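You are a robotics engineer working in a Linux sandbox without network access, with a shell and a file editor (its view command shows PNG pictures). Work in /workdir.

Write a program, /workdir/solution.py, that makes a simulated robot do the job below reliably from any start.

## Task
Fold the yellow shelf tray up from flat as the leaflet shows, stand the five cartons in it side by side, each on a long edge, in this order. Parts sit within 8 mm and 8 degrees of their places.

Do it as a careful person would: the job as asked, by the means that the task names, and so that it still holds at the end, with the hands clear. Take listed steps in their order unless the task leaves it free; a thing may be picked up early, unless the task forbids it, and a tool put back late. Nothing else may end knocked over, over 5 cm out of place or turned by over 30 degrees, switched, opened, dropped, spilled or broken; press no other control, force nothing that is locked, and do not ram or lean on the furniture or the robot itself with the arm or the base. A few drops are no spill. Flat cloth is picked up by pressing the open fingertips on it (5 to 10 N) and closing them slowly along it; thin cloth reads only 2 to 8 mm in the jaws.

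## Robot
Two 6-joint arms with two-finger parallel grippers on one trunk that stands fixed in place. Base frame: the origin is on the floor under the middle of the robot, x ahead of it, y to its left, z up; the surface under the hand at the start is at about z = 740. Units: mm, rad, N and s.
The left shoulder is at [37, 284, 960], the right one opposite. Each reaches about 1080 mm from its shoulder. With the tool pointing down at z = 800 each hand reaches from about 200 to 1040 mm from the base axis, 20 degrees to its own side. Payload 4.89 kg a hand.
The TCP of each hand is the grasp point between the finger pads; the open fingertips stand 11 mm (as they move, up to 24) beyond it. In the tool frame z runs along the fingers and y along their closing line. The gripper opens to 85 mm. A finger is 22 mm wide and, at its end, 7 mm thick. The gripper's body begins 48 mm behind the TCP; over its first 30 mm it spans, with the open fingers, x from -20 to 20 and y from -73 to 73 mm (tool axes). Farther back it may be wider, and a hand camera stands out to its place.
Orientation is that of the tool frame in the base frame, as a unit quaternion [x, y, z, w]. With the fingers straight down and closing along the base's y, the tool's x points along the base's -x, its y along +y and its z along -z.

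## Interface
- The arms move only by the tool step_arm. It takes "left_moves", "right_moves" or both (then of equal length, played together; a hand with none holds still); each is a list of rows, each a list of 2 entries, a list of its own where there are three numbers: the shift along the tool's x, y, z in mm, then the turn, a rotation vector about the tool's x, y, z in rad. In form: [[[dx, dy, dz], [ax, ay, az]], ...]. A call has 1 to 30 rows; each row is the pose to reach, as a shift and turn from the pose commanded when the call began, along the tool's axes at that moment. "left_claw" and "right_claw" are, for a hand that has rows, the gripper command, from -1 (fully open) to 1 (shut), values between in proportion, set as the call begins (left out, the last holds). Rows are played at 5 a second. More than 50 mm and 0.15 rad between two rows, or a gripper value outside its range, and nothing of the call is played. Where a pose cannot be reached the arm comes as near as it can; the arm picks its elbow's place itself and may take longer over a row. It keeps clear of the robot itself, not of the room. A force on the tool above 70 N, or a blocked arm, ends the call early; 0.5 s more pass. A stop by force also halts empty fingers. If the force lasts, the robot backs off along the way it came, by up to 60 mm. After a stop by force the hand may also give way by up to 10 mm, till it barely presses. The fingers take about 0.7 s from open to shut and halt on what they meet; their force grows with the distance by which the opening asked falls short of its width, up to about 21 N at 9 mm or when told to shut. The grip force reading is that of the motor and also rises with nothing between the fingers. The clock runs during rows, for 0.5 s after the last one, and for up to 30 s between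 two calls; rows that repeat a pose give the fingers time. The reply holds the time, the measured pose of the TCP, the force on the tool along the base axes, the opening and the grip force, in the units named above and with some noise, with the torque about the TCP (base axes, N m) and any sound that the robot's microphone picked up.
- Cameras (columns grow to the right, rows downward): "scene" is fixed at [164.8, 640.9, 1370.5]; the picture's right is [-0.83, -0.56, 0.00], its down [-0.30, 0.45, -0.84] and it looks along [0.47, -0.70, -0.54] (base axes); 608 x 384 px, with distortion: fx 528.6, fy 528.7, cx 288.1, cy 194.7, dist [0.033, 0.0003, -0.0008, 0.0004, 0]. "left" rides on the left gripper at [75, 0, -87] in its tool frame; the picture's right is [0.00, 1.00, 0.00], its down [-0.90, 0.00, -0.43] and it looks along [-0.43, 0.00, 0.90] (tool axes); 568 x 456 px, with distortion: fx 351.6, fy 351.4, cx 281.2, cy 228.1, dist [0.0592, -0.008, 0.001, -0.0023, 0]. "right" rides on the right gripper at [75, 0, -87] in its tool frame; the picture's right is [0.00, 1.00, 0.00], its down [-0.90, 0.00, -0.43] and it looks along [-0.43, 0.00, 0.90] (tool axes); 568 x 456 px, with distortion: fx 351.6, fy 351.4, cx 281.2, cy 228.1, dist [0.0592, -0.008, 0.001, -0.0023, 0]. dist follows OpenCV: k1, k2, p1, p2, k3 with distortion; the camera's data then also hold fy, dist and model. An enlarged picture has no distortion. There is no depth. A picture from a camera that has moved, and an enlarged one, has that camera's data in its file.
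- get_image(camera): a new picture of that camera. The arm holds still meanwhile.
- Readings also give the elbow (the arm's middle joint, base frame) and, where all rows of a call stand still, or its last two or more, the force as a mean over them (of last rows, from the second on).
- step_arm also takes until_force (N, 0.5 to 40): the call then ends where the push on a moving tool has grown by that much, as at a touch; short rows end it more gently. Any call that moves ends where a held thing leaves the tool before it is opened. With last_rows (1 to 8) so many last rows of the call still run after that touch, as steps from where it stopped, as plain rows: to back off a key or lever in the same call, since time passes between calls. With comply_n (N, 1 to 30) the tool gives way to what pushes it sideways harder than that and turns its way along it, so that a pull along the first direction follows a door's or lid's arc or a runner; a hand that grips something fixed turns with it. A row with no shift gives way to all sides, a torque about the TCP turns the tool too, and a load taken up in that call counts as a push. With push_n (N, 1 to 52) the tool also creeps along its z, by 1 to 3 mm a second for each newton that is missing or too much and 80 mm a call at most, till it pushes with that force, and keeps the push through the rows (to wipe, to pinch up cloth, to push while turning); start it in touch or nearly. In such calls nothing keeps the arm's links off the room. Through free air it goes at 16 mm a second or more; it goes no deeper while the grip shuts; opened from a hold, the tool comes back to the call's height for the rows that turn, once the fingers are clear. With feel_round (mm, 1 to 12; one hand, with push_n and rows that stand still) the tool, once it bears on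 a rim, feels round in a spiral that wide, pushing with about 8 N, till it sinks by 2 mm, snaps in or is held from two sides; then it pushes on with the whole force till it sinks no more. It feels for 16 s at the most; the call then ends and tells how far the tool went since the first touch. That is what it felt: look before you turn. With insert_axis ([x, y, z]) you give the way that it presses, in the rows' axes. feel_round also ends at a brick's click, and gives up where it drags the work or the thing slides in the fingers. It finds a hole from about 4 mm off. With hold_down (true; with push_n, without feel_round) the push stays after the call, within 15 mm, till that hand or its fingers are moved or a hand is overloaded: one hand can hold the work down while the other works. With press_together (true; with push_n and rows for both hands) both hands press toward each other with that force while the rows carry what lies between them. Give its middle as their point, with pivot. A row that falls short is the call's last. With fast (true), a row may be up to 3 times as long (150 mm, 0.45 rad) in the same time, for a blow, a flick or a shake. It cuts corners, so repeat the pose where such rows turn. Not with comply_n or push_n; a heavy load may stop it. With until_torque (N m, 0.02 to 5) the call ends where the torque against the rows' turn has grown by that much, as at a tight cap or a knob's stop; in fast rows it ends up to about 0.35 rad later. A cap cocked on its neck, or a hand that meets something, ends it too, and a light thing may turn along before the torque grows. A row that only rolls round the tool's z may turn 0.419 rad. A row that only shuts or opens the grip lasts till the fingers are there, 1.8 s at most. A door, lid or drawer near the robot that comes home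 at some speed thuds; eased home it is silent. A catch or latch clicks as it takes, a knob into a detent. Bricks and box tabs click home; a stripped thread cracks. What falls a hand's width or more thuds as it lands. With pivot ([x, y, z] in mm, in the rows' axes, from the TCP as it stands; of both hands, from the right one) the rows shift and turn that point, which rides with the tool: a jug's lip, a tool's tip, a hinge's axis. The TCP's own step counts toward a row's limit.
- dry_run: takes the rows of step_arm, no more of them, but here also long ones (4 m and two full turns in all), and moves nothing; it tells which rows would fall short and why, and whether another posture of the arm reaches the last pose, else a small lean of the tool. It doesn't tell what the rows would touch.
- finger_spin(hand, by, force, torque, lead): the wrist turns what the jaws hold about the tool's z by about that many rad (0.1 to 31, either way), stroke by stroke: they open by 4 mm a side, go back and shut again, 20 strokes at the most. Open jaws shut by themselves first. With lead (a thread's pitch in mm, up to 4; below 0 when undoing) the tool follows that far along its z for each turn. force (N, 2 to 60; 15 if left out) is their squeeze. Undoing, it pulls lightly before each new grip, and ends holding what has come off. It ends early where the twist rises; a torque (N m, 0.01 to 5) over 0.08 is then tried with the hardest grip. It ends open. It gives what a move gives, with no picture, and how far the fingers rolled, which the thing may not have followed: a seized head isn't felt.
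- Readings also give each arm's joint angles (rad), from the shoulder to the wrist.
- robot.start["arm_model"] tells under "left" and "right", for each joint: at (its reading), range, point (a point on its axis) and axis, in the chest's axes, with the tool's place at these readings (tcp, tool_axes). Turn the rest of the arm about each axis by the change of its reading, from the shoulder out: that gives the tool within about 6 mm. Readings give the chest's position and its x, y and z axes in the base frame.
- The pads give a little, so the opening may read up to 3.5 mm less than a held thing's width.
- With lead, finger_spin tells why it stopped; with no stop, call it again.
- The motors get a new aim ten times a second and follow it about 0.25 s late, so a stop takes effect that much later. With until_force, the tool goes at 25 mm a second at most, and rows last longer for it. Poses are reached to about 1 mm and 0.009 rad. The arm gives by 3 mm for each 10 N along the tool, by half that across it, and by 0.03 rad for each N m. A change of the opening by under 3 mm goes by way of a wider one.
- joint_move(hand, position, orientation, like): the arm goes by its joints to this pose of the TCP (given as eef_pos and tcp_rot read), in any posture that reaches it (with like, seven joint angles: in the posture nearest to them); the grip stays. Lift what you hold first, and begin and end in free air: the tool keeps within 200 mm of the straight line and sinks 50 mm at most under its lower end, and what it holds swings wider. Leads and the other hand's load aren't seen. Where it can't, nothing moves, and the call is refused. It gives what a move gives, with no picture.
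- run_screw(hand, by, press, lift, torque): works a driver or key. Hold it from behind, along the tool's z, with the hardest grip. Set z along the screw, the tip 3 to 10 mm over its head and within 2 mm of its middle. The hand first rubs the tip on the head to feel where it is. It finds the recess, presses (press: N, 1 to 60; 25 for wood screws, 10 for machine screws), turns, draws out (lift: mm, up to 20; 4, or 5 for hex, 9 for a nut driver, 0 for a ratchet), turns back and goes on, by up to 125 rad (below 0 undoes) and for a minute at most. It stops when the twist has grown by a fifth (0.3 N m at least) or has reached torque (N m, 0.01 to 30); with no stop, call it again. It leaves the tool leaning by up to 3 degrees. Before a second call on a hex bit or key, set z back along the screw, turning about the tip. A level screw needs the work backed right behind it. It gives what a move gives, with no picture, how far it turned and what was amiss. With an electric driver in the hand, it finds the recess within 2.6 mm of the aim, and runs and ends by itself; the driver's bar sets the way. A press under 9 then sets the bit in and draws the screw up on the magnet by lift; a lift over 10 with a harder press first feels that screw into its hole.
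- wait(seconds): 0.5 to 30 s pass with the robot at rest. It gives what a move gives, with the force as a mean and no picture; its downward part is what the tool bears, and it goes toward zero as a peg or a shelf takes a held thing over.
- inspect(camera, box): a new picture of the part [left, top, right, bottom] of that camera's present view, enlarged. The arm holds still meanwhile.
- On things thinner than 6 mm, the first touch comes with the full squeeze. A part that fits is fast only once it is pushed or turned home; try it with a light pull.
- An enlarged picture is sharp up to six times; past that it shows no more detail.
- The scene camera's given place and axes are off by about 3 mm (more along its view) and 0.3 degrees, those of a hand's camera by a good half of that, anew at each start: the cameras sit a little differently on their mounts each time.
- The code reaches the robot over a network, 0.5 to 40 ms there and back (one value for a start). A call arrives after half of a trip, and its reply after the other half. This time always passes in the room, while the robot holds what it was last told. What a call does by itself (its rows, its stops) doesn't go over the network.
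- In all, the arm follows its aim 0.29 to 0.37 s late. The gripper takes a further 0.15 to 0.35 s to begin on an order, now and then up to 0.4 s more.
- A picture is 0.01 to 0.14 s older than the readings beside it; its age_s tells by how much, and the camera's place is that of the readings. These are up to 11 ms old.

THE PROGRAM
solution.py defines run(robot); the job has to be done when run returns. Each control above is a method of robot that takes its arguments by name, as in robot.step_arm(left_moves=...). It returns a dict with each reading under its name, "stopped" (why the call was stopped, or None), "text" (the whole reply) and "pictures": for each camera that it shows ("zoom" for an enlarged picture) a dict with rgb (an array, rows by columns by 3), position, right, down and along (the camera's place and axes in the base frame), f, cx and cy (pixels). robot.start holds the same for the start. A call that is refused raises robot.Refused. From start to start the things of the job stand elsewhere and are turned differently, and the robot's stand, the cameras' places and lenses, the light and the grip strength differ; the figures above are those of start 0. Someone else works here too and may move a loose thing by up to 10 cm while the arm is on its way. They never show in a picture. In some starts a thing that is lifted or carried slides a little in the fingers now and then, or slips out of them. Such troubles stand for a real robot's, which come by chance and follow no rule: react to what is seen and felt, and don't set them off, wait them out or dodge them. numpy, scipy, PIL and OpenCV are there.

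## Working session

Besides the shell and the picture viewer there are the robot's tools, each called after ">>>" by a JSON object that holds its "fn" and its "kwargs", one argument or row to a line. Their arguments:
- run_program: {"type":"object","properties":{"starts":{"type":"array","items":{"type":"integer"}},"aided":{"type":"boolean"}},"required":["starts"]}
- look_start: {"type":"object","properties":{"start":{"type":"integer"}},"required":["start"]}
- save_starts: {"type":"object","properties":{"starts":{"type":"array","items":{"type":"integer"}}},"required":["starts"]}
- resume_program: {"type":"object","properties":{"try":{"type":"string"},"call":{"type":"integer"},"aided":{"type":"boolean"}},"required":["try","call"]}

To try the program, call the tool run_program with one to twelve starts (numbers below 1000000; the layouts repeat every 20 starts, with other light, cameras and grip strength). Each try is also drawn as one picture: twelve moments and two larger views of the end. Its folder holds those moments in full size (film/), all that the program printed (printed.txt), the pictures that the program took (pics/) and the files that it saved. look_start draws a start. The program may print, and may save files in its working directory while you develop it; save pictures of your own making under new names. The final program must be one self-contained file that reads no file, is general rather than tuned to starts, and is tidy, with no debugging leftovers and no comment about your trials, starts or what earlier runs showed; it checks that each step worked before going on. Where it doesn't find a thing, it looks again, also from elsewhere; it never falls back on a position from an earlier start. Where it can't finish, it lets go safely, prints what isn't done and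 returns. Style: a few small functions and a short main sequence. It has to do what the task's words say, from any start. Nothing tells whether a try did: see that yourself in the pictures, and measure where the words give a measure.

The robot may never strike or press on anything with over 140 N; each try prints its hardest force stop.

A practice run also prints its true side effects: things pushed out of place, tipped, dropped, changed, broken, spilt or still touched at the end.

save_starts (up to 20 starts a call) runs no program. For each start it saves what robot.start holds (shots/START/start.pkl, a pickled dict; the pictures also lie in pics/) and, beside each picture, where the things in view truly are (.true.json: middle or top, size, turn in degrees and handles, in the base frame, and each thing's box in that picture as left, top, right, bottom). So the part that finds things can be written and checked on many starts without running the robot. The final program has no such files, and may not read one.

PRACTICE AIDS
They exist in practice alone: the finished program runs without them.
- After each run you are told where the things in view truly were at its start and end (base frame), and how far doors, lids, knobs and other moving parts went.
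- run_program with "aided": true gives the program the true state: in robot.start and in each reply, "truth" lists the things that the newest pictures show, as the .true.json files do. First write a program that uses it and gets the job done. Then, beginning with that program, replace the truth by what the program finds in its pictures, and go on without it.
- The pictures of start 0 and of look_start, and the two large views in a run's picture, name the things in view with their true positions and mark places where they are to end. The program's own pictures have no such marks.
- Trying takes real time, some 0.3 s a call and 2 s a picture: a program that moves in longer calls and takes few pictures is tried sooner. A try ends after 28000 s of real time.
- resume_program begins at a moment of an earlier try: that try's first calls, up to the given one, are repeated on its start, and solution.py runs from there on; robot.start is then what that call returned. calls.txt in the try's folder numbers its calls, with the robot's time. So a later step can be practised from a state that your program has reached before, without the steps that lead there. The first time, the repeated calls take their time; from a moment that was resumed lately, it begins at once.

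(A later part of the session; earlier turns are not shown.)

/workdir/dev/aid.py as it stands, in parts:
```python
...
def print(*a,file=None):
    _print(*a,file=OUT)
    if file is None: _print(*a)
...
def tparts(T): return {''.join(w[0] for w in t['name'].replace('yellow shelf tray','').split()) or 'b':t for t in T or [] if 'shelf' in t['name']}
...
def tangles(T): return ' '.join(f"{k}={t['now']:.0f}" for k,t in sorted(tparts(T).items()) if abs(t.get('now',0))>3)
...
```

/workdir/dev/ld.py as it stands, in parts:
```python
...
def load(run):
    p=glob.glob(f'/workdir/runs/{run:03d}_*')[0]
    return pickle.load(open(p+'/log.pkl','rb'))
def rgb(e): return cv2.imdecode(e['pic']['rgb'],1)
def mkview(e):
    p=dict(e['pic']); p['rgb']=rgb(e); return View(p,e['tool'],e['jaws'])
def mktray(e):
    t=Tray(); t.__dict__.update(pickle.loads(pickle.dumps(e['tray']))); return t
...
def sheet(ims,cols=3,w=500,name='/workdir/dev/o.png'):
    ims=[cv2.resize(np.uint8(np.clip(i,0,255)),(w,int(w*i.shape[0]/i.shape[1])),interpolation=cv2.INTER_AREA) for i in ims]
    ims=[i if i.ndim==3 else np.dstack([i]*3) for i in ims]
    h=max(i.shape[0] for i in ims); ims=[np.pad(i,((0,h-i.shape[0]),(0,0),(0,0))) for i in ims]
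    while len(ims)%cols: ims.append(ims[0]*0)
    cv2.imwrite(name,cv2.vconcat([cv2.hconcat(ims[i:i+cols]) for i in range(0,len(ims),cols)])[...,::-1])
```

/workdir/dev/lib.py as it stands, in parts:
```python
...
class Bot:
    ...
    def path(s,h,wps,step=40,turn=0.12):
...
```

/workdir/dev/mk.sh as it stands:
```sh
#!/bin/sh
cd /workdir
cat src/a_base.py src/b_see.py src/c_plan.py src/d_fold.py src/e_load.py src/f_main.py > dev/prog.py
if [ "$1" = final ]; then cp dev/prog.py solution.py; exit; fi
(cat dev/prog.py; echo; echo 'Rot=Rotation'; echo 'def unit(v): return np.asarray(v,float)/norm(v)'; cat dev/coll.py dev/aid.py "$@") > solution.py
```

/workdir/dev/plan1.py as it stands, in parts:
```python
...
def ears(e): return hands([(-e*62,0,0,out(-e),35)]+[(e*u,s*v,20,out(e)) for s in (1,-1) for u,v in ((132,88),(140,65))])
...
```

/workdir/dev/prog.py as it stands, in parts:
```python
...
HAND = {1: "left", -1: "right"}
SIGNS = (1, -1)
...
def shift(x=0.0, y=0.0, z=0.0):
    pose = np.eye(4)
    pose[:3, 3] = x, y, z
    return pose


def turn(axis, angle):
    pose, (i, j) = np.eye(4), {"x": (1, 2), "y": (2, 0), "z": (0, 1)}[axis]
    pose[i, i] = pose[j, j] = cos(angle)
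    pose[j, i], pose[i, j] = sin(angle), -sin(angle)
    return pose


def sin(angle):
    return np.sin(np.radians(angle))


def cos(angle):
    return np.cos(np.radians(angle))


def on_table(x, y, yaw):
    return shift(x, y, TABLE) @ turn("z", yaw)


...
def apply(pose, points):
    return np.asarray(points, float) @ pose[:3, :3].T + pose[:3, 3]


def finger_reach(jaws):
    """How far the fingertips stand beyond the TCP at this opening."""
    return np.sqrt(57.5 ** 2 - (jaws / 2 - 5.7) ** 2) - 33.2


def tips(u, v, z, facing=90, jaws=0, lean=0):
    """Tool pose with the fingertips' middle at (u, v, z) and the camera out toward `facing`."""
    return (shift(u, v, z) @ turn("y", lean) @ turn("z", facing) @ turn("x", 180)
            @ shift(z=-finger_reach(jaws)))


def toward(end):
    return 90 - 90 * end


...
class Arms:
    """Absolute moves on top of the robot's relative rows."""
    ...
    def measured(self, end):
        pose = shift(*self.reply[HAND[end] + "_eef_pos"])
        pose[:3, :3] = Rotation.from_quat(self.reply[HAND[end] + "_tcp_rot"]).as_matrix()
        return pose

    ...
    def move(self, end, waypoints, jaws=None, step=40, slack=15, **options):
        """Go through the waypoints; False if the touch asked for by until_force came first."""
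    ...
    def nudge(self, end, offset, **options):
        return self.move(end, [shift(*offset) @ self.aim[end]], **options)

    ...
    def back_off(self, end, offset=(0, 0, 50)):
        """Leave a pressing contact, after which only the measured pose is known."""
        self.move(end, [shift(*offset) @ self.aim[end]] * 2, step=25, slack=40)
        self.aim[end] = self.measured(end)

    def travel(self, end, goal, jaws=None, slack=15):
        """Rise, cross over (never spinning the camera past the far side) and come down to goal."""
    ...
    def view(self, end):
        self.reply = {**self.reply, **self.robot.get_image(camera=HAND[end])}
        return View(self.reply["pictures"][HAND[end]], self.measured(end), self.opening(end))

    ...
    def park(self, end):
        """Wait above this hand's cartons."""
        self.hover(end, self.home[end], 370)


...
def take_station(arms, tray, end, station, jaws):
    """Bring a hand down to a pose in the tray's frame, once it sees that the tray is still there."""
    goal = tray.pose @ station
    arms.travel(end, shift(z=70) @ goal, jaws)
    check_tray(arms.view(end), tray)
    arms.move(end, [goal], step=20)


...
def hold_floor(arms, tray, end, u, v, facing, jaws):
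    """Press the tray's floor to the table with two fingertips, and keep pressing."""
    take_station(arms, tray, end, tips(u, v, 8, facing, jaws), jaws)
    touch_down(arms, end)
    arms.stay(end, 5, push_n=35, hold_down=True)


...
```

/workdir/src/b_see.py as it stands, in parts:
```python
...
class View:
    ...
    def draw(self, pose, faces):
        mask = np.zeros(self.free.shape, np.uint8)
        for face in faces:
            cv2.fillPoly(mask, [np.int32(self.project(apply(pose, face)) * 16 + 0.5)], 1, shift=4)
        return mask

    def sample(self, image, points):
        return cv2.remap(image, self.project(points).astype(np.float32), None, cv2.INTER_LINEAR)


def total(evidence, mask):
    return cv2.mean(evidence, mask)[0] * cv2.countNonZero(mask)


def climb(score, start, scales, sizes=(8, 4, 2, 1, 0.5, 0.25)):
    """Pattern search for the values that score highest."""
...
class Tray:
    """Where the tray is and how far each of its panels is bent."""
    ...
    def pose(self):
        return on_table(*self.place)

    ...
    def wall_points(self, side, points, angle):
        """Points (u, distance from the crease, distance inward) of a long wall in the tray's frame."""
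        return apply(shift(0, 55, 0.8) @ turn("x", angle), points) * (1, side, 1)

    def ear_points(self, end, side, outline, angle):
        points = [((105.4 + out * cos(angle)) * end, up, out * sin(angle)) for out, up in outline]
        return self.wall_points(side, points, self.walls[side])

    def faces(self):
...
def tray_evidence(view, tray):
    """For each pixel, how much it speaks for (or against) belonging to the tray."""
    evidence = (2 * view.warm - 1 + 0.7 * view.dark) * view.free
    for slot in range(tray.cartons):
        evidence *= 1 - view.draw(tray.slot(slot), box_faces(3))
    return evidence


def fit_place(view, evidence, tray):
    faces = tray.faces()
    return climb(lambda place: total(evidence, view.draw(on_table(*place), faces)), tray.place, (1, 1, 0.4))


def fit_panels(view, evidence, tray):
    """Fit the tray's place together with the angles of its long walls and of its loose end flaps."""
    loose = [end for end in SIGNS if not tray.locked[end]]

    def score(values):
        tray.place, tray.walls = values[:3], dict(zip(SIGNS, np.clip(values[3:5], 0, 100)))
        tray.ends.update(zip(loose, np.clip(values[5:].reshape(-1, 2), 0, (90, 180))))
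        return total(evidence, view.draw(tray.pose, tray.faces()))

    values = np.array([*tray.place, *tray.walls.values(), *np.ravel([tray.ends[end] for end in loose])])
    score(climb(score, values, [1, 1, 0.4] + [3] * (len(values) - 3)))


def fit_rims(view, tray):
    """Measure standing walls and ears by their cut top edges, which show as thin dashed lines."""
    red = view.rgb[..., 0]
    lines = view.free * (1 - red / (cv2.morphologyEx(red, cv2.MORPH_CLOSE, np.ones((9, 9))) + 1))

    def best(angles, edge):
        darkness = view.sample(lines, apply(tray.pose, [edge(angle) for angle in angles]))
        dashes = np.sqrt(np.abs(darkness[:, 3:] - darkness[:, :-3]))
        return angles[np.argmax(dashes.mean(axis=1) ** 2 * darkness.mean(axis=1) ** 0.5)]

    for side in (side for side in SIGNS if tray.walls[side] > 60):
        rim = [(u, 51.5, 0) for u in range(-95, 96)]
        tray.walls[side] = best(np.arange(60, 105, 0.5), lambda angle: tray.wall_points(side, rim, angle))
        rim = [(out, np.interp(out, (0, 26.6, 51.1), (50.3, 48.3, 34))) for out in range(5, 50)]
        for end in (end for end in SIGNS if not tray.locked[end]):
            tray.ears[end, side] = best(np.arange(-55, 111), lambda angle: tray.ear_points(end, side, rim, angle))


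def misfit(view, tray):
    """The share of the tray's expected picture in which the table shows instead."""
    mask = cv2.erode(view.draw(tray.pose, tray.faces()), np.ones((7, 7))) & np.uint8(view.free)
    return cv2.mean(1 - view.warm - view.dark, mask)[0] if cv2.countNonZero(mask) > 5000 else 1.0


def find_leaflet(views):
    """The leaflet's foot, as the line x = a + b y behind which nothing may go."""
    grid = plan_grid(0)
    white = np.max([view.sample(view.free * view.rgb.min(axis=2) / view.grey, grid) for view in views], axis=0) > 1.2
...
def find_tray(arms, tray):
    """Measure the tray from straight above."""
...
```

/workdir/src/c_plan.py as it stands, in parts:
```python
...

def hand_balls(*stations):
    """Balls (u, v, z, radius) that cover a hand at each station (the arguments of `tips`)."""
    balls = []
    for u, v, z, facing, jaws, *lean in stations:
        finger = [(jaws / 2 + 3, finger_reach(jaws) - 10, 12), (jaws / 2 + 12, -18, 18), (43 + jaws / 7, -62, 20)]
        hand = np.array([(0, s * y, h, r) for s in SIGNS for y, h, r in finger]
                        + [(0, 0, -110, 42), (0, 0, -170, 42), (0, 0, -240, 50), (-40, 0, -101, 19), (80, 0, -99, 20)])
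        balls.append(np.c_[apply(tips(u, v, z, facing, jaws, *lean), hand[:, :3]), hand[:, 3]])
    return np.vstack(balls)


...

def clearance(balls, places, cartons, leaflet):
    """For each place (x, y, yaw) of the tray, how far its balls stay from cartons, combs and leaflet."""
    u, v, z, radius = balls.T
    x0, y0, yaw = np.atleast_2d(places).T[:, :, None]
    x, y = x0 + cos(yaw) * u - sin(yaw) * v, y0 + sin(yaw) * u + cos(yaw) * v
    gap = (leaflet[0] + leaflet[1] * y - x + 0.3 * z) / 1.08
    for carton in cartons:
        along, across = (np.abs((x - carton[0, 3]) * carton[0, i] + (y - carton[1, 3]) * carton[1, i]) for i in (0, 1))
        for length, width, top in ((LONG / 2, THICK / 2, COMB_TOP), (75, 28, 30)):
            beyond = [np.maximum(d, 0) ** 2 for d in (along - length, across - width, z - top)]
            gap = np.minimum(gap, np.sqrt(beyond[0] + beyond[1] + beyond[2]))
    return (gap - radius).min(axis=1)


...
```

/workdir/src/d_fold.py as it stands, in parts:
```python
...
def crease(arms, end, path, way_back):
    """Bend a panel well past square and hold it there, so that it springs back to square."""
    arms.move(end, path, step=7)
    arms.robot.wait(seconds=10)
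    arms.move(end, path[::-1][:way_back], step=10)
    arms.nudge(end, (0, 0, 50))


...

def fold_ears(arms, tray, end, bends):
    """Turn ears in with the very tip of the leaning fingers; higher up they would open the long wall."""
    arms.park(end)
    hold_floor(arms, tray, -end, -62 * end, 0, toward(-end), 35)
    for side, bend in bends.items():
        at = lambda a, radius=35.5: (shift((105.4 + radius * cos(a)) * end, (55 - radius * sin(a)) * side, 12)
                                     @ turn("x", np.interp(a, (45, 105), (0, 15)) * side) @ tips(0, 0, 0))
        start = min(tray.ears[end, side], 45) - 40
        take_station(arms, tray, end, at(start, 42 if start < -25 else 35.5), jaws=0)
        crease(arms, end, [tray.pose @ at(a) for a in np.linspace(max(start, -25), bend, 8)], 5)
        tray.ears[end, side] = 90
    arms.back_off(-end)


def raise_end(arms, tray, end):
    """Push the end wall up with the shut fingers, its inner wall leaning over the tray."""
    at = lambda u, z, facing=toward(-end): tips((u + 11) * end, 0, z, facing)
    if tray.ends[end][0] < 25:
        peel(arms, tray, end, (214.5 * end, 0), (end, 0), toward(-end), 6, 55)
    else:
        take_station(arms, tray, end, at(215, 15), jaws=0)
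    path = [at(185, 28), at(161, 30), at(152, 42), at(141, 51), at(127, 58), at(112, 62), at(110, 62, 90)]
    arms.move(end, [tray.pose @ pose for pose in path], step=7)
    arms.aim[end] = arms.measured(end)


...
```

```bash
cd /workdir; cat runs/026_start27/dev.txt | cut -c1-250; cat > /tmp/t.py <<'E'
import sys; sys.path.insert(0,'/workdir/dev')
from ld import *
L=load(26)
I=[i for i,e in enumerate(L) if e['label']=='find_tray']; print(I)
S=[i for i,e in enumerate(L) if e['label'] in('pick_carton','sight','stand_carton')]; print(S)
sheet([rgb(L[i]) for i in I[3:6]+S[:3]],3,420)
E
python /tmp/t.py
```

```text
12 tray [704.5 -23.8  88.8] err [-1.5  0.2  0.1] walls [0. 0.] ends [0. 0. 0. 0.] ears [0, 0, 0, 0] clicks 0 | 
84 tray [705.2 -25.   88.6] err [-0.8  0.   0.3] walls [ 0. 86.] ends [0. 1. 0. 0.] ears [0, 109, 0, 110] clicks 0 | bw=92 lbe=-26 rbe=-26
CLOSE hand/arm 9 25 ['fold_wall', 'next_fold', 'run', 'run']
151 tray [707.5 -25.   88.4] err [-1.5 -1.   0.1] walls [91.  90.5] ends [0. 1. 0. 0.] ears [-16, 108, -17, 110] clicks 0 | bw=92 fw=90 lbe=-26 lfe=-16 rbe=-26 rfe=-16
202 tray [713.5 -25.   85.9] err [-1.5  0.  -0. ] walls [86.  90.5] ends [0. 0. 0. 2.] ears [98, 110, -14, 110] clicks 0 | bw=92 fw=85 lbe=-26 lfe=96 rbe=-26 rfe=-16
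254 tray [714.  -25.   85.8] err [-1.   1.   0.1] walls [87.5 87.5] ends [0. 1. 0. 2.] ears [99, 110, 91, 109] clicks 0 | bw=90 fw=86 lbe=-26 lfe=96 rbe=-26 rfe=90
278 tray [701.5 -57.2 107.8] err [-0.5 -0.2  0.2] walls [90.5 88. ] ends [0. 2. 0. 2.] ears [98, 109, 88, 110] clicks 0 | bw=90 fw=89 lbe=-26 lfe=96 rbe=-24 rfe=90
360 tray [703.  -56.8 107.8] err [ 0.   0.2 -0.3] walls [89.5 81.5] ends [ 90. 177.   0.   2.] ears [110, 110, 88, 109] clicks 2 | bw=83 fw=89 lbe=-27 lfe=90 liw=90 low=90 lwt=91 rbe=-24 rfe=90
442 tray [704.5 -57.2 108.2] err [-0.5 -0.2  0.4] walls [90.  81.5] ends [ 90. 177.  88. 134.] ears [110, 110, 72, 110] clicks 4 | bw=83 fw=89 lbe=-27 lfe=90 liw=89 low=90 lwt=90 rfe=90 riw=90 row=90 rwt=91
  held [ 0.6 -0.5 -5. ] pitch -3.1 yaw -0.2 0.34 true-est [-3.9  0.3  4.5] tilt 0
463 sight 0 moved [ 0.   3.  -0.4] err [-0.5  2.8 -0. ]
STOP stopped in row 7 (left hand): the force on the tool changed by as much as was asked; the c ['stand_carton', 'next_carton']
  held [ 0.5 -1.2  3.3] pitch 0.3 yaw -0.0 0.27 true-est [-1.5  1.5 -4.4] tilt 4
the carton did not go down into the tray
481 tray [704.5 -57.  107.8] err [-0.5  0.  -0. ] walls [89.5 82. ] ends [ 90. 177.  88. 134.] ears [110, 110, 72, 110] clicks 4 | bw=83 fw=89 lbe=-27 lfe=90 liw=89 low=90 lwt=90 rfe=90 riw=88 row=89 rwt=91
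  held [ 0.8 -0.3  2.7] pitch 4.3 yaw -0.3 0.34 true-est [ 2.   1.  -3.6] tilt 1
488 sight 0 moved [1.  2.5 0.2] err [0.5 2.5 0.2]
STOP stopped in row 4 (left hand): the force on the tool changed by as much as was asked; the c ['stand_carton', 'next_carton']
  held [ 0.6 -0.9  6.1] pitch 4.1 yaw -0.3 0.29 true-est [ 3.2  1.3 -7.2] tilt 4
the carton did not go down into the tray
505 tray [704.8 -57.2 108.1] err [-0.2 -0.2  0.3] walls [89.5 82. ] ends [ 90. 177.  88. 134.] ears [110, 110, 72, 110] clicks 4 | bw=83 fw=89 lbe=-27 lfe=90 liw=89 low=90 lwt=90 rfe=90 riw=88 row=89 rwt=91
  held [ 0.4 -0.4 -1.7] pitch 0.3 yaw -0.0 0.34 true-est [-0.3  0.8  1. ] tilt 0
512 sight 0 moved [ 0.2  3.2 -0.3] err [ 0.  3. -0.]
  held [ 0.7 -2.1  8.8] pitch -3.3 yaw -0.1 0.22 true-est [-4.8  2.  -9.9] tilt 0
the carton did not go down into the tray
532 tray [704.2 -56.5 108.1] err [-0.8  0.5  0. ] walls [89.5 81.5] ends [ 90. 177.  88. 134.] ears [110, 110, 72, 110] clicks 4 | bw=83 fw=89 lbe=-27 lfe=90 liw=89 low=90 lwt=90 rfe=90 riw=88 row=89 rwt=91
  held [ 0.7 -0.1  2.8] pitch 3.9 yaw -0.1 0.34 true-est [ 2.4 -0.1 -4.1] tilt 0
538 sight 0 moved [0. 3. 0.] err [-0.8  3.5  0. ]
STOP stopped in row 5 (left hand): the force on the tool changed by as much as was asked; the c ['stand_carton', 'next_carton']
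  held [ 1.5 -0.5 10.1] pitch 10.0 yaw -0.0 0.31 true-est [  9.4   0.5 -10.9] tilt 5
the carton did not go down into the tray
556 tray [704.8 -56.8 108.1] err [-0.2  0.2  0. ] walls [89.5 82. ] ends [ 90. 177.  88. 134.] ears [110, 110, 72, 110] clicks 4 | bw=83 fw=89 lfe=90 liw=89 low=90 lwt=90 rbe=-27 rfe=90 riw=88 row=89 rwt=91
558 tray [704.2 -56.2 108.1] err [-0.8  0.8  0. ] walls [89.5 82. ] ends [ 90. 177.  88. 134.] ears [110, 110, 72, 110] clicks 4 | bw=83 fw=89 lfe=90 liw=89 low=90 lwt=90 rbe=-27 rfe=90 riw=88 row=89 rwt=91
[2, 9, 14, 19, 24, 28, 31, 36, 42, 45, 48, 51, 52]
[39, 40, 41, 43, 44, 46, 47, 49, 50]
```

View /workdir/dev/o.png

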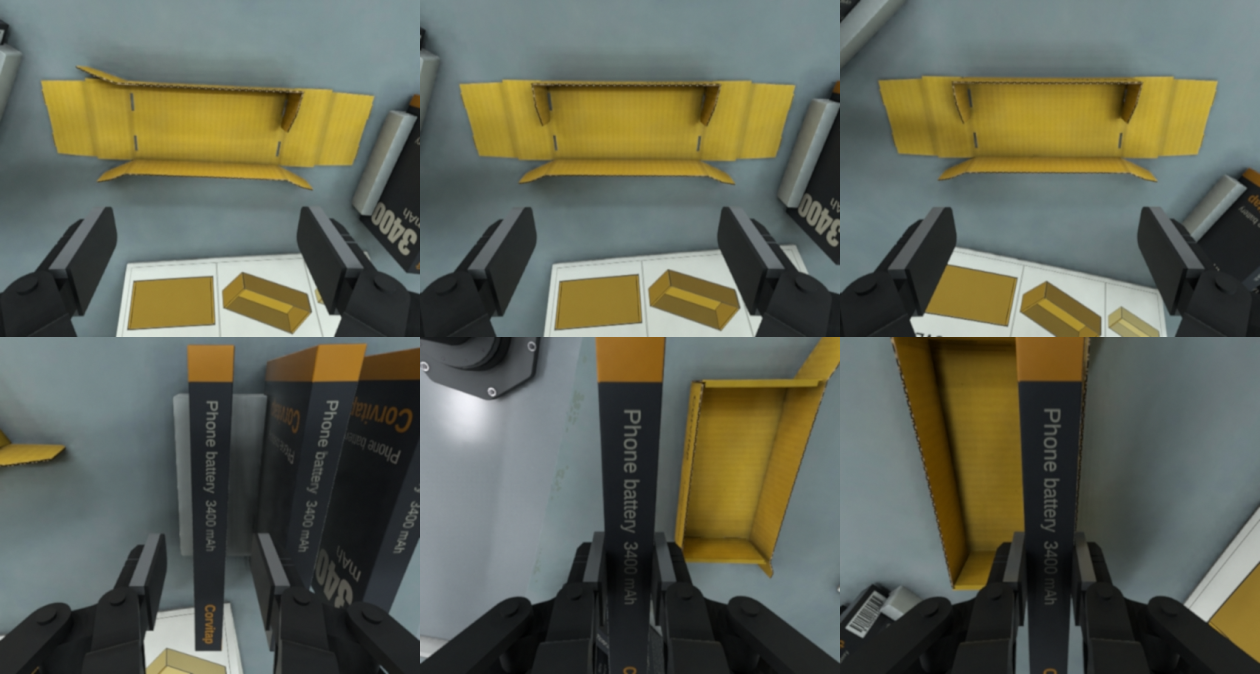

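```bash
cd /workdir; awk '$1>=18 && $1<=76 || $1>=158 && $1<=246 || $1>=290 && $1<=352' runs/026_start27/trace.txt | grep -v hover | sed 's/\/next_fold//; s/\/run//g; s/  */ /g' | cut -c1-130
```

```text
25 left travel/take_station/hold_floor/fold_wall p=[674.9 34.6 88.9] f=[0.7, 0.2, 0.8] w=85.1 c=0
27 left take_station/hold_floor/fold_wall p=[675.7 33. 17.8] f=[0.1, 0.9, -0.6] w=85.1 c=0
28 left touch_down/hold_floor/fold_wall p=[676.7 32.8 12.6] f=[0.4, 1.7, 0.5] w=85.1 c=0
30 left hold_floor/fold_wall p=[676.8 32.3 12. ] f=[-10.1, 6.4, 34.5] w=85.8 c=0
34 right travel/take_station/peel/fold_wall p=[829.7 -51. 101.7] f=[0.1, -0.3, -0.7] w=0.0 c=0
36 right take_station/peel/fold_wall p=[831.1 -52. 31.7] f=[0.1, 0.1, -0.5] w=0.0 c=0
38 right touch_down/peel/fold_wall p=[830.9 -50.5 23.9] f=[-0.8, 0.5, 1.3] w=0.0 c=0
39 right peel/fold_wall p=[824.9 -51.1 23.9] f=[0.5, 0.3, 0.6] w=0.0 c=0
41 right lift_edge/peel/fold_wall p=[822.7 -51.3 25.5] f=[12.9, 1.1, 0.0] w=0.0 c=0
43 right lift_edge/peel/fold_wall p=[812.9 -50.9 55.4] f=[6.1, -1.7, 1.1] w=0.0 c=0
48 right back_off/peel/fold_wall p=[839.8 -51.2 45.6] f=[-0.2, 0.2, 0.2] w=0.0 c=0
50 right peel/fold_wall p=[824.8 -49.9 25.9] f=[-0.8, 0.6, -0.5] w=0.0 c=0
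51 right lift_edge/peel/fold_wall p=[820.6 -50.3 28.5] f=[7.6, 0.1, 2.1] w=0.0 c=0
54 right lift_edge/peel/fold_wall p=[805.7 -50.1 53.2] f=[3.3, 0.4, -1.1] w=0.0 c=0
57 right fold_wall p=[778.4 -95.7 62.5] f=[2.6, 1.7, -0.3] w=0.0 c=0
60 right crease/fold_wall p=[735.8 -94.2 46.1] f=[10.7, 0.6, 8.8] w=0.0 c=0
73 right crease/fold_wall p=[778.6 -94.5 62.6] f=[0.6, 0.4, -0.6] w=0.0 c=0
74 right crease/fold_wall p=[780.4 -94.3 112. ] f=[-0.1, 0.2, 0.3] w=0.0 c=0
76 left back_off/fold_wall p=[676.4 32. 46.2] f=[-0.1, 0.7, 0.7] w=85.4 c=0
160 right travel/take_station/hold_floor/fold_ears p=[707.7 -88.1 104.2] f=[0.5, 0.2, 0.8] w=35.3 c=0
162 right take_station/hold_floor/fold_ears p=[707.1 -87.2 32.9] f=[0.5, -0.3, 0.0] w=35.3 c=0
164 right touch_down/hold_floor/fold_ears p=[705.7 -86.8 25. ] f=[0.1, -0.6, 0.5] w=35.3 c=0
166 right hold_floor/fold_ears p=[707. -87. 24.] f=[-6.9, -5.7, 35.2] w=38.0 c=0
169 left travel/take_station/fold_ears p=[624.5 104.8 107.7] f=[0.2, -0.3, 0.2] w=0.0 c=0
171 left take_station/fold_ears p=[624.2 106.8 37.5] f=[-0.1, 0.6, 0.4] w=0.0 c=0
176 left crease/fold_ears p=[691.8 58. 35.5] f=[0.4, -0.2, 0.2] w=0.0 c=0
189 left crease/fold_ears p=[682.3 108.5 37.7] f=[0.3, 0.3, -0.7] w=0.0 c=0
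190 left crease/fold_ears p=[683.5 108.7 84.7] f=[0.1, -0.3, 0.5] w=0.0 c=0
193 right back_off/fold_ears p=[706.5 -86. 74.8] f=[0.7, 0.5, 0.2] w=35.1 c=0
213 left travel/take_station/hold_floor/fold_ears p=[720.5 38.4 99.1] f=[0.6, 0.4, 0.2] w=35.3 c=0
215 left take_station/hold_floor/fold_ears p=[721.9 36.7 29.3] f=[-0.2, 0.1, -0.1] w=35.3 c=0
216 left touch_down/hold_floor/fold_ears p=[720.7 36.4 24.9] f=[-0.5, -0.7, 0.8] w=35.3 c=0
218 left hold_floor/fold_ears p=[722. 36.4 24. ] f=[-6.5, 3.7, 35.5] w=37.7 c=0
221 right travel/take_station/fold_ears p=[ 615.8 -147.6 103.7] f=[-0.5, 0.3, -0.3] w=0.2 c=0
223 right take_station/fold_ears p=[ 615.2 -147.9 34.2] f=[-0.4, -0.5, -0.4] w=0.2 c=0
228 right crease/fold_ears p=[ 686. -106.2 32.6] f=[-0.7, -0.8, -0.9] w=0.2 c=0
241 right crease/fold_ears p=[ 672.2 -155.5 33.5] f=[0.1, -0.6, -0.8] w=0.2 c=0
243 right crease/fold_ears p=[ 672.1 -154.6 85.1] f=[-0.3, -0.8, 0.2] w=0.2 c=0
245 left back_off/fold_ears p=[721.3 35.3 74. ] f=[0.4, 0.5, 0.0] w=35.2 c=0
294 left travel/take_station/peel/raise_end p=[633.5 162.8 105.2] f=[-0.3, -0.2, -0.1] w=0.0 c=0
295 left take_station/peel/raise_end/fold_end p=[632.7 163.4 33.6] f=[0.6, 0.7, -0.1] w=0.0 c=0
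297 left touch_down/peel/raise_end p=[632. 164.1 23.9] f=[-1.2, 0.7, 2.5] w=0.0 c=0
298 left peel/raise_end/fold_end p=[634.4 158.7 23.8] f=[-1.0, 2.6, 1.7] w=0.0 c=0
300 left lift_edge/peel/raise_end p=[634.4 158.6 23.8] f=[-1.5, 3.9, 0.7] w=0.0 c=0
303 left lift_edge/peel/raise_end/fold_end p=[638.4 145. 66.2] f=[-1.7, 1.9, 1.0] w=0.0 c=0
307 left back_off/peel/raise_end/fold_end p=[630.6 172.7 58.3] f=[-0.3, -0.2, 0.6] w=0.0 c=0
309 left peel/raise_end/fold_end p=[632.8 158.8 26. ] f=[-0.6, -0.2, -0.5] w=0.0 c=0
311 left lift_edge/peel/raise_end p=[633.2 156.8 26.2] f=[-2.3, 4.0, 0.5] w=0.0 c=0
313 left lift_edge/peel/raise_end/fold_end p=[636.3 147. 53.8] f=[-0.7, 1.3, 0.8] w=0.0 c=0
321 left raise_end/fold_end p=[665. 58.3 87.7] f=[0.9, 0.5, 0.5] w=0.0 c=0
323 left roll_inner_wall/fold_end p=[658.3 75.6 84.2] f=[0.6, 1.3, 1.7] w=40.3 c=0
327 left roll_inner_wall/fold_end p=[672.8 27. 46.2] f=[0.0, 0.7, 0.9] w=40.3 c=0
329 left lock_end/fold_end p=[673.2 31.8 44.8] f=[-1.5, 0.4, 0.1] w=30.5 c=0
332 left lock_end/fold_end p=[671.8 36.5 38.9] f=[1.7, 0.3, 1.1] w=20.6 c=0
333 left lock_end/fold_end p=[670.6 38.5 38.5] f=[-0.5, -2.8, 4.2] w=17.2 c=0
335 left lock_end/fold_end p=[669.1 43.4 39.4] f=[2.1, -0.5, 3.8] w=6.5 c=0
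337 left lock_end/fold_end p=[669.2 43.3 39.3] f=[-4.3, 2.0, 20.8] w=6.5 c=0
340 left lock_end/fold_end p=[669. 43.1 39.4] f=[1.0, 0.4, 0.0] w=22.1 c=0
342 left back_off/lock_end/fold_end p=[668.7 42.3 87.1] f=[-0.1, -0.2, 0.2] w=22.3 c=0
343 left lock_end/fold_end p=[670.1 40.1 85.4] f=[0.1, -0.4, -0.2] w=0.2 c=0
345 left touch_down/lock_end/fold_end p=[670.2 40.7 77.9] f=[0.0, -0.1, 0.7] w=0.2 c=2
347 left lock_end/fold_end p=[670.8 40. 77.5] f=[-2.9, -1.3, 13.4] w=0.2 c=2
348 left back_off/lock_end/fold_end p=[669.6 42.1 120.1] f=[0.5, -0.3, 0.4] w=0.2 c=2
350 right back_off/fold_end p=[ 720.4 -116.7 73.5] f=[-0.7, 0.1, -1.3] w=35.0 c=2
```

```bash
cd /workdir; awk '$2>=150 && $2<=178' runs/026_start27/calls.txt | tr '\n' ';'; cat > dev/x1.py <<'E'

def tt(arms,end,label,tray):
    v=arms.view(end); p=apply(inv(tray.pose),arms.measured(end)[:3,3]); o=apply(inv(tray.pose),arms.measured(-end)[:3,3]); P=tparts(v.truth)
    print(label,p,arms.reply[HAND[end]+'_wrist_force'],'hold',o,arms.reply[HAND[-end]+'_wrist_force'],P['b']['centre'][:2] if 'b' in P else '',tangles(v.truth))
def _run(robot):
    arms,tray=Arms(robot),Tray(); tray.place=np.array([707.5,-25,88.4]); tray.walls={1:90,-1:90}; tray.ears={k:-21 for k in tray.ears}
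    end=1; arms.home={1:on_table(786,292,180),-1:on_table(647,-337,180)}
    arms.park(end); hold_floor(arms, tray, -end, -62 * end, 0, toward(-end), 35)
    for side in (1,-1):
        at = lambda a, radius=35.5: (shift((105.4 + radius * cos(a)) * end, (55 - radius * sin(a)) * side, 12) @ turn("x", np.interp(a, (45, 105), (0, 15)) * side) @ tips(0, 0, 0))
        take_station(arms, tray, end, at(-60, 42), jaws=0); tt(arms,end,'st',tray)
        for a in (-25,0,25,50,75,100,115,130):
            arms.move(end,[tray.pose@at(a)],step=7); tt(arms,end,a,tray)
        robot.wait(seconds=10); tt(arms,end,'dw',tray)
        arms.move(end,[tray.pose@at(a) for a in (108,86,64,42)],step=10); arms.nudge(end,(0,0,50)); tt(arms,end,'up',tray)
    arms.back_off(-end); find_tray(arms,tray)
E
dev/mk.sh dev/x1.py
```

```text
74 150.7 s step_arm;75 150.7 s get_image;76 151.7 s get_image;77 155.1 s step_arm;78 155.1 s get_image;79 156.6 s step_arm;80 160.1 s step_arm;81 160.1 s get_image;82 162.2 s step_arm;83 163.8 s step_arm;84 165.5 s step_arm;85 169.4 s step_arm;86 169.4 s get_image;87 171.4 s step_arm;88 176.2 s step_arm;
```

>>> {"fn": "resume_program", "kwargs": {
  "try": "026_start27",
  "call": 78,
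  "aided": true
}}

```text
start 27: the program ran to its end; ended at 243 s after 64 calls; force stops 0; side effects: none; picture: runs/027_start27/film.png
truly, at the start (base frame, mm): yellow shelf tray middle [706.0, -24.0, 741.0], turned -91.0 degrees; sealed battery carton middle [794.0, 347.0, 800.0], turned -8.0 degrees; sealed battery carton middle [786.0, 292.0, 800.0], turned -8.0 degrees; sealed battery carton middle [779.0, 236.0, 800.0], turned -8.0 degrees; sealed battery carton middle [663.0, -314.0, 800.0], turned -35.0 degrees; sealed battery carton middle [631.0, -360.0, 800.0], turned -35.0 degrees; carton comb middle [647.0, -337.0, 755.0], turned -125.0 degrees; yellow shelf tray right inner wall middle [701.0, -214.0, 741.0], turned to -0.0 degrees (shut 90.0, open 0.0); yellow shelf tray right wall top middle [702.0, -186.0, 741.0], turned to -0.0 degrees (shut 90.0, open 0.0); yellow shelf tray right outer wall middle [703.0, -158.0, 741.0], turned to 0.0 degrees (shut 90.0, open 0.0); yellow shelf tray right front ear middle [623.0, -151.0, 741.0], turned to 0.0 degrees (shut 90.0, open 0.0); yellow shelf tray right back ear middle [782.0, -155.0, 741.0], turned to 0.0 degrees (shut 90.0, open 0.0); yellow shelf tray front wall middle [625.0, -22.0, 741.0], turned to -0.0 degrees (shut 90.0, open 0.0)
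truly, at the end (base frame, mm): yellow shelf tray middle [712.0, -24.0, 741.0], turned -94.0 degrees; sealed battery carton middle [794.0, 347.0, 800.0], turned -8.0 degrees; sealed battery carton middle [786.0, 292.0, 800.0], turned -8.0 degrees; sealed battery carton middle [779.0, 236.0, 800.0], turned -8.0 degrees; sealed battery carton middle [663.0, -314.0, 800.0], turned -35.0 degrees; sealed battery carton middle [631.0, -360.0, 800.0], turned -35.0 degrees; yellow shelf tray front wall middle [655.0, -21.0, 767.0], turned to 83.9 degrees (shut 90.0, open 0.0); yellow shelf tray back wall middle [768.0, -28.0, 767.0], turned to 87.9 degrees (shut 90.0, open 0.0); yellow shelf tray left front ear middle [685.0, 81.0, 768.0], turned to 95.7 degrees (shut 90.0, open 0.0); yellow shelf tray left back ear middle [751.0, 83.0, 766.0], turned to 80.1 degrees (shut 90.0, open 0.0); yellow shelf tray right front ear middle [640.0, -148.0, 765.0], turned to -17.6 degrees (shut 90.0, open 0.0); yellow shelf tray right back ear middle [771.0, -155.0, 765.0], turned to -26.1 degrees (shut 90.0, open 0.0); yellow shelf tray left outer wall middle [721.0, 109.0, 741.0], turned to 0.0 degrees (shut 90.0, open 0.0); yellow shelf tray right outer wall middle [704.0, -158.0, 741.0], turned to 0.3 degrees (shut 90.0, open 0.0); yellow shelf tray left wall top middle [722.0, 138.0, 741.0], turned to 1.2 degrees (shut 90.0, open 0.0); yellow shelf tray right wall top middle [703.0, -186.0, 741.0], turned to -0.0 degrees (shut 90.0, open 0.0)
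truly, parts that move: yellow shelf tray right inner wall turns from 90 (shut) to 0 (open) degrees: -0 at the start, -0 to -0 on the way, -0 at the end; yellow shelf tray right wall top turns from 90 (shut) to 0 (open) degrees: -0 at the start, -0 to -0 on the way, -0 at the end; yellow shelf tray right outer wall turns from 90 (shut) to 0 (open) degrees: 0 at the start, 0 to 0.3 on the way, 0.3 at the end; yellow shelf tray right front ear turns from 90 (shut) to 0 (open) degrees: 0 at the start, -35.9 to 0 on the way, -17.6 at the end; yellow shelf tray right back ear turns from 90 (shut) to 0 (open) degrees: 0 at the start, -50.5 to 0 on the way, -26.1 at the end; yellow shelf tray front wall turns from 90 (shut) to 0 (open) degrees: -0 at the start, -0 to 151.6 on the way, 83.9 at the end; yellow shelf tray left inner wall turns from 90 (shut) to 0 (open) degrees: -0 at the start, -0 to -0 on the way, -0 at the end; yellow shelf tray left wall top turns from 90 (shut) to 0 (open) degrees: -0 at the start, -0 to 1.8 on the way, 1.2 at the end
.4  24.1] [-1.7, -5.4, 33.2] [711.0, -25.0] bw=92 fw=93 lbe=-26 lfe=54 rbe=-26 rfe=-18
75 [117.8  21.3  37.3] [-0.1, 1.0, 0.3] hold [-60.5  -1.3  23.8] [-3.8, -4.3, 34.4] [712.0, -25.0] bw=92 fw=92 lbe=-26 lfe=101 rbe=-26 rfe=-18
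100 [101.8  17.1  36. ] [-0.2, 0.7, 0.1] hold [-60.4  -1.3  23.8] [-3.2, -3.8, 34.0] [712.0, -25.0] bw=92 fw=88 lbe=-26 lfe=132 rbe=-26 rfe=-18
115 [92.8 19.5 35.8] [0.0, 1.8, 0.0] hold [-60.4  -1.3  23.8] [-4.2, -5.3, 34.4] [712.0, -25.0] bw=92 fw=85 lbe=-26 lfe=150 rbe=-26 rfe=-18
130 [85.1 24.9 34.9] [1.0, 0.8, -0.2] hold [-60.4  -1.3  23.8] [-3.2, -4.2, 35.1] [712.0, -25.0] bw=92 fw=84 lbe=-26 lfe=166 rbe=-26 rfe=-18
dw [85.1 24.9 34.9] [1.0, 0.8, -0.2] hold [-60.4  -1.3  23.8] [-3.2, -4.2, 35.1] [712.0, -25.0] bw=92 fw=84 lbe=-26 lfe=166 rbe=-26 rfe=-18
up [135.5  33.9  86.2] [-0.1, -0.5, -0.2] hold [-60.1  -0.9  23.8] [-2.7, -2.2, 33.3] [712.0, -25.0] bw=92 fw=84 lbe=-26 lfe=99 rbe=-26 rfe=-18
st [128.7 -88.8  35.5] [0.5, -0.2, -0.1] hold [-60.1  -1.   23.8] [-1.5, -2.9, 34.5] [712.0, -25.0] bw=92 fw=84 lbe=-21 lfe=99 rbe=-26 rfe=-18
-25 [140.6 -66.3  36. ] [0.8, 0.6, 0.4] hold [-60.   -1.   23.8] [-2.6, -2.5, 34.3] [712.0, -25.0] bw=92 fw=84 lbe=18 lfe=99 rbe=-26 rfe=-18
0 [143.5 -52.9  35.4] [0.3, 0.7, -0.8] hold [-60.   -1.   23.8] [-2.1, -3.2, 33.8] [712.0, -25.0] bw=92 fw=84 lbe=35 lfe=99 rbe=-26 rfe=-18
25 [141.4 -36.6  35.8] [0.5, 0.5, -0.7] hold [-60.   -1.   23.8] [-2.2, -2.7, 34.5] [712.0, -25.0] bw=92 fw=84 lbe=56 lfe=99 rbe=-26 rfe=-18
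50 [131.3 -24.2  36.4] [1.0, -0.5, -0.5] hold [-60.   -1.   23.8] [-2.7, -3.2, 34.3] [712.0, -25.0] bw=92 fw=84 lbe=75 lfe=99 rbe=-26 rfe=-18
75 [117.8 -14.   36.1] [-1.0, 0.2, 0.9] hold [-60.   -1.   23.8] [-2.1, -2.1, 34.0] [712.0, -25.0] bw=92 fw=84 lbe=92 lfe=99 rbe=-26 rfe=-18
100 [102.3 -11.3  37.1] [0.6, 0.7, -0.5] hold [-59.7  -0.8  24. ] [-2.3, -3.0, 33.8] [712.0, -25.0] bw=90 fw=84 lbe=112 lfe=100 rbe=-26 rfe=-18
115 [ 94.4 -14.7  36.8] [-0.3, -0.9, 0.1] hold [-59.7  -0.8  24. ] [-1.5, -2.5, 33.6] [712.0, -24.0] bw=89 fw=84 lbe=123 lfe=99 rbe=-26 rfe=-18
130 [ 84.9 -18.   35.6] [0.4, 0.2, 0.2] hold [-59.7  -0.8  24. ] [-3.1, -2.4, 34.2] [712.0, -24.0] bw=89 fw=84 lbe=135 lfe=99 rbe=-26 rfe=-18
dw [ 84.9 -18.   35.6] [0.4, 0.2, 0.2] hold [-59.7  -0.8  24. ] [-3.1, -2.4, 34.2] [712.0, -24.0] bw=88 fw=84 lbe=135 lfe=99 rbe=-26 rfe=-18
up [133.4 -27.4  86.9] [0.1, -0.8, -0.1] hold [-59.6  -0.8  24. ] [-2.1, -1.6, 33.0] [712.0, -24.0] bw=88 fw=84 lbe=80 lfe=96 rbe=-26 rfe=-18
```

```bash
cd /workdir; head -6 runs/027_start27/dev.txt; head -8 runs/027_start27/trace.txt
```

```text
st [129.4  94.8  37.2] [0.4, -0.6, 0.0] hold [-60.3  -0.3  23.9] [-4.8, -4.1, 35.2] [708.0, -24.0] bw=92 fw=90 lfe=-18 rbe=-26 rfe=-18
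-25 [140.3  73.4  36.5] [-0.9, -0.5, 0.0] hold [-60.2  -0.4  23.9] [-5.4, -4.7, 34.4] [708.0, -24.0] bw=92 fw=90 lfe=-12 rbe=-26 rfe=-18
0 [143.4  58.4  36. ] [0.9, -0.2, -0.1] hold [-60.2  -0.4  23.9] [-5.7, -3.9, 35.8] [708.0, -24.0] bw=92 fw=90 lbe=-26 lfe=12 rbe=-26 rfe=-18
25 [141.2  43.6  35.7] [-0.7, -0.1, 0.0] hold [-60.1  -0.4  23.9] [-5.5, -3.4, 34.3] [708.0, -24.0] bw=92 fw=93 lbe=-26 lfe=37 rbe=-26 rfe=-18
50 [135.9  31.9  37.8] [-9.3, 13.2, 3.8] hold [-60.5  -1.4  24.1] [-1.7, -5.4, 33.2] [711.0, -25.0] bw=92 fw=93 lbe=-26 lfe=54 rbe=-26 rfe=-18
75 [117.8  21.3  37.3] [-0.1, 1.0, 0.3] hold [-60.5  -1.3  23.8] [-3.8, -4.3, 34.4] [712.0, -25.0] bw=92 fw=92 lbe=-26 lfe=101 rbe=-26 rfe=-18
155 left travel/hover/park/_run p=[762.3 292.6 381.7] f=[0.3, 0.1, -0.7] w=85.1 c=0
159 right travel/take_station/hold_floor/_run p=[706.5 -87.1 102.2] f=[-0.2, 0.2, -0.4] w=35.5 c=0
161 right take_station/hold_floor/_run/run p=[705.6 -86.2  31.3] f=[0.2, -0.9, -0.2] w=35.5 c=0
162 right touch_down/hold_floor/_run p=[704.6 -85.4  24.9] f=[0.3, 0.1, 1.5] w=35.5 c=0
164 right hold_floor/_run/run p=[706.  -85.4  23.9] f=[-5.8, -5.0, 35.4] w=38.0 c=0
167 left travel/take_station/_run/run p=[617.3 104.6 106.8] f=[-0.1, 0.3, -1.1] w=0.0 c=0
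169 left take_station/_run/run/<module> p=[616.4 107.   37.2] f=[0.4, -0.6, 0.0] w=0.0 c=0
171 left _run/run/<module>/_run_code p=[638.  117.3  36.5] f=[-0.9, -0.5, 0.0] w=0.0 c=0
```

```bash
cd /workdir; python - <<'E'
p='src/c_plan.py'; s=open(p).read()
old=s[s.index('def hand_balls'):s.index('def clearance')]
new='''def hand_balls(jaws, *stations):
    """Balls (u, v, z, radius) that cover a hand at each of these poses."""
    finger = [(jaws / 2 + 3, finger_reach(jaws) - 10, 12), (jaws / 2 + 12, -18, 18), (43 + jaws / 7, -62, 20)]
    hand = np.array([(0, s * y, h, r) for s in SIGNS for y, h, r in finger]
                    + [(0, 0, -110, 42), (0, 0, -170, 42), (0, 0, -240, 50), (-40, 0, -101, 19), (80, 0, -99, 20)])
    return np.vstack([np.c_[apply(station, hand[:, :3]), hand[:, 3]] for station in stations])


def wall_room(side):
    return np.vstack([hand_balls(0, *[tips(70 * end, 124 * side, 0) for end in SIGNS]),
                      hand_balls(85, *[tips(56 * end, -28 * side, 0, 90, 85) for end in SIGNS])])


def ear_room(end):
    return np.vstack([hand_balls(35, tips(-62 * end, 0, 0, toward(-end), 35)),
                      hand_balls(0, *[behind_ear(end, side, a) for side in SIGNS for a in (-65, -5, 45)])])


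def end_room(end):
    return np.vstack([hand_balls(35, tips(-62 * end, 0, 0, toward(-end), 35)),
                      hand_balls(0, tips(232 * end, 0, 0, toward(-end))),
                      hand_balls(40, tips(135 * end, 0, 47, 90, 40, 35 * end))])


'''
s=s.replace(old,new); open(p,'w').write(s)

p='src/d_fold.py'; s=open(p).read()
old=s[s.index('def fold_ears'):s.index('def raise_end')]
new='''def behind_ear(end, side, angle):
    """Tool pose on an ear's arc. It leans back so that only the fingertips push: higher up the ear jams."""
    radius, lean = np.interp(angle, (45, 90), (41, 35.5)), np.interp(angle, (-45, -5), (0, 15))
    back = np.degrees(np.arctan2(cos(angle + 20) * side, sin(angle + 20) * end))
    return (shift((105.4 + radius * cos(angle)) * end, (55 - radius * sin(angle)) * side, 9)
            @ turn("z", back) @ turn("y", lean) @ turn("z", -back) @ tips(0, 0, 0))


def fold_ears(arms, tray, end, bends):
    """Turn the ears in, then nudge both long walls square again."""
    arms.park(end)
    hold_floor(arms, tray, -end, -62 * end, 0, toward(-end), 35)
    for side, bend in bends.items():
        start = min(tray.ears[end, side], 60) - 38
        take_station(arms, tray, end, behind_ear(end, side, start), jaws=0)
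        crease(arms, end, [tray.pose @ behind_ear(end, side, a) for a in np.linspace(start, bend, 12)], 6)
        tray.ears[end, side] = 90
    for side in SIGNS:
        arms.travel(end, tray.pose @ tips(75 * end, 84 * side, 28))
        arms.move(end, [tray.pose @ tips(75 * end, 64 * side, 28)], step=2, until_force=3)
        arms.move(end, [tray.pose @ tips(75 * end, 76 * side, z) for z in (28, 70)])
        tray.walls[side] = 90
    arms.back_off(-end)


'''
s=s.replace(old,new); open(p,'w').write(s)

p='src/b_see.py'; s=open(p).read()
old=s[s.index('def fit_panels'):s.index('def misfit')]
new='''def fit_panels(view, evidence, tray):
    """Fit the tray's place together with the angles of its long walls and of its loose end flaps."""
    loose = [end for end in SIGNS if not tray.locked[end]]

    def score(values):
        tray.place, tray.walls = values[:3], dict(zip(SIGNS, np.clip(values[3:5], 0, 100)))
        tray.ends.update(zip(loose, np.clip(values[5:].reshape(-1, 2), 0, (90, 180))))
        return total(evidence, view.draw(tray.pose, tray.faces()))

    values = np.array([*tray.place, *tray.walls.values(), *np.ravel([tray.ends[end] for end in loose])])
    score(climb(score, values, [1, 1, 0.4] + [3] * (len(values) - 3)))


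def fit_rims(view, evidence, tray):
    """Measure standing walls and ears by their dashed cut edges; an ear that sticks out, by its outline."""
    red = view.rgb[..., 0]
    lines = view.free * (1 - red / (cv2.morphologyEx(red, cv2.MORPH_CLOSE, np.ones((9, 9))) + 1))

    def by_edge(angles, edge):
        darkness = view.sample(lines, apply(tray.pose, [edge(angle) for angle in angles]))
        dashes = np.sqrt(np.abs(darkness[:, 3:] - darkness[:, :-3]))
        return angles[np.argmax(dashes.mean(axis=1) ** 2 * darkness.mean(axis=1) ** 0.5)]

    def outline(ear, angle):
        tray.ears[ear] = angle
        return total(evidence, view.draw(tray.pose, tray.faces()))

    for side in (side for side in SIGNS if tray.walls[side] > 60):
        rim = [(u, 51.5, 0) for u in range(-95, 96)]
        tray.walls[side] = by_edge(np.arange(60, 105, 0.5), lambda angle: tray.wall_points(side, rim, angle))
        rim = [(out, np.interp(out, (0, 26.6, 51.1), (50.3, 48.3, 34))) for out in range(5, 50)]
        for ear in ((end, side) for end in SIGNS if tray.ends[end][0] < 45):
            cover, tray.ears[ear] = max((outline(ear, angle), angle) for angle in range(-60, 31, 3))
            angle = tray.ears[ear]
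            if cover < outline(ear, 90) + 300:
                angle = by_edge(np.arange(-10, 106), lambda angle: tray.ear_points(*ear, rim, angle))
            tray.ears[ear] = angle


'''
s=s.replace(old,new).replace("fit_rims(view, tray)","fit_rims(view, evidence, tray)")
open(p,'w').write(s)
E
dev/mk.sh; cat > /tmp/t.py <<'E'
import sys; sys.path.insert(0,'/workdir/dev')
from ld import *
for r in (25,26,27):
  for i,e in enumerate(load(r)):
    if e['label']=='find_tray' and max(e['tray']['walls'].values())>60 and e['clock']<450:
        v=mkview(e); t=mktray(e); t0=time.time(); ev=tray_evidence(v,t); t.place=fit_place(v,ev,t); fit_panels(v,ev,t); t1=time.time(); fit_rims(v,ev,t); P=tparts(e['truth'])
        print(r,i,round(time.time()-t1,1),[float(x) for x in t.walls.values()],[P[k]['now'] if k in P else None for k in ('fw','bw')],[int(x) for x in t.ears.values()],[P[k]['now'] if k in P else None for k in ('lfe','lbe','rfe','rbe')],round(misfit(v,t),3))
E
python /tmp/t.py
```

```text
25 7 0.3 [0.0, 90.5] [0.1, 91.5] [0, -21, 0, -21] [0.1, -22.8, 0.0, -22.8] 0.009
25 11 0.2 [0.0, 89.0] [0.1, 89.9] [0, -21, 0, -21] [0.1, -22.7, 0.2, -22.7] 0.008
25 14 0.6 [90.0, 89.0] [90.7, 89.8] [-18, -21, -18, -21] [-19.6, -22.7, -19.6, -22.7] 0.012
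25 20 0.9 [79.0, 81.5] [79.9, 83.0] [97, 89, 2, -21] [97.1, 90.9, -19.5, -22.7] 0.008
25 26 1.0 [84.0, 83.5] [83.5, 84.6] [98, 90, 87, 87] [97.1, 90.9, 88.3, 87.7] 0.006
25 30 0.6 [91.0, 83.5] [89.8, 84.6] [97, 90, 87, 87] [97.1, 90.8, 88.2, 87.6] 0.009
26 9 0.3 [0.0, 86.0] [0.1, 92.2] [0, -24, 0, -24] [0.1, -26.0, 0.0, -26.0] 0.018
26 14 0.6 [91.0, 90.5] [89.9, 92.2] [-15, -24, -18, -24] [-16.1, -25.9, -16.1, -25.9] 0.014
26 19 0.7 [86.0, 90.5] [84.8, 92.0] [98, -27, -18, -24] [96.3, -25.9, -16.1, -25.9] 0.013
26 24 0.8 [87.5, 87.5] [86.1, 89.6] [99, -27, 91, -24] [96.2, -25.9, 90.4, -25.9] 0.013
26 28 0.6 [90.5, 88.0] [89.3, 89.6] [98, -24, 88, -24] [96.2, -25.9, 90.3, -24.3] 0.011
26 31 0.3 [89.5, 81.5] [89.2, 82.9] [98, 109, 88, -24] [89.5, -27.0, 90.3, -24.3] 0.012
26 36 0.1 [90.0, 81.5] [89.2, 82.9] [110, 110, 88, 109] [89.5, -26.9, 89.5, None] 0.011
27 25 0.7 [84.5, 87.0] [83.9, 87.9] [97, 81, -21, -24] [95.7, 80.1, -17.6, -26.1] 0.009
```

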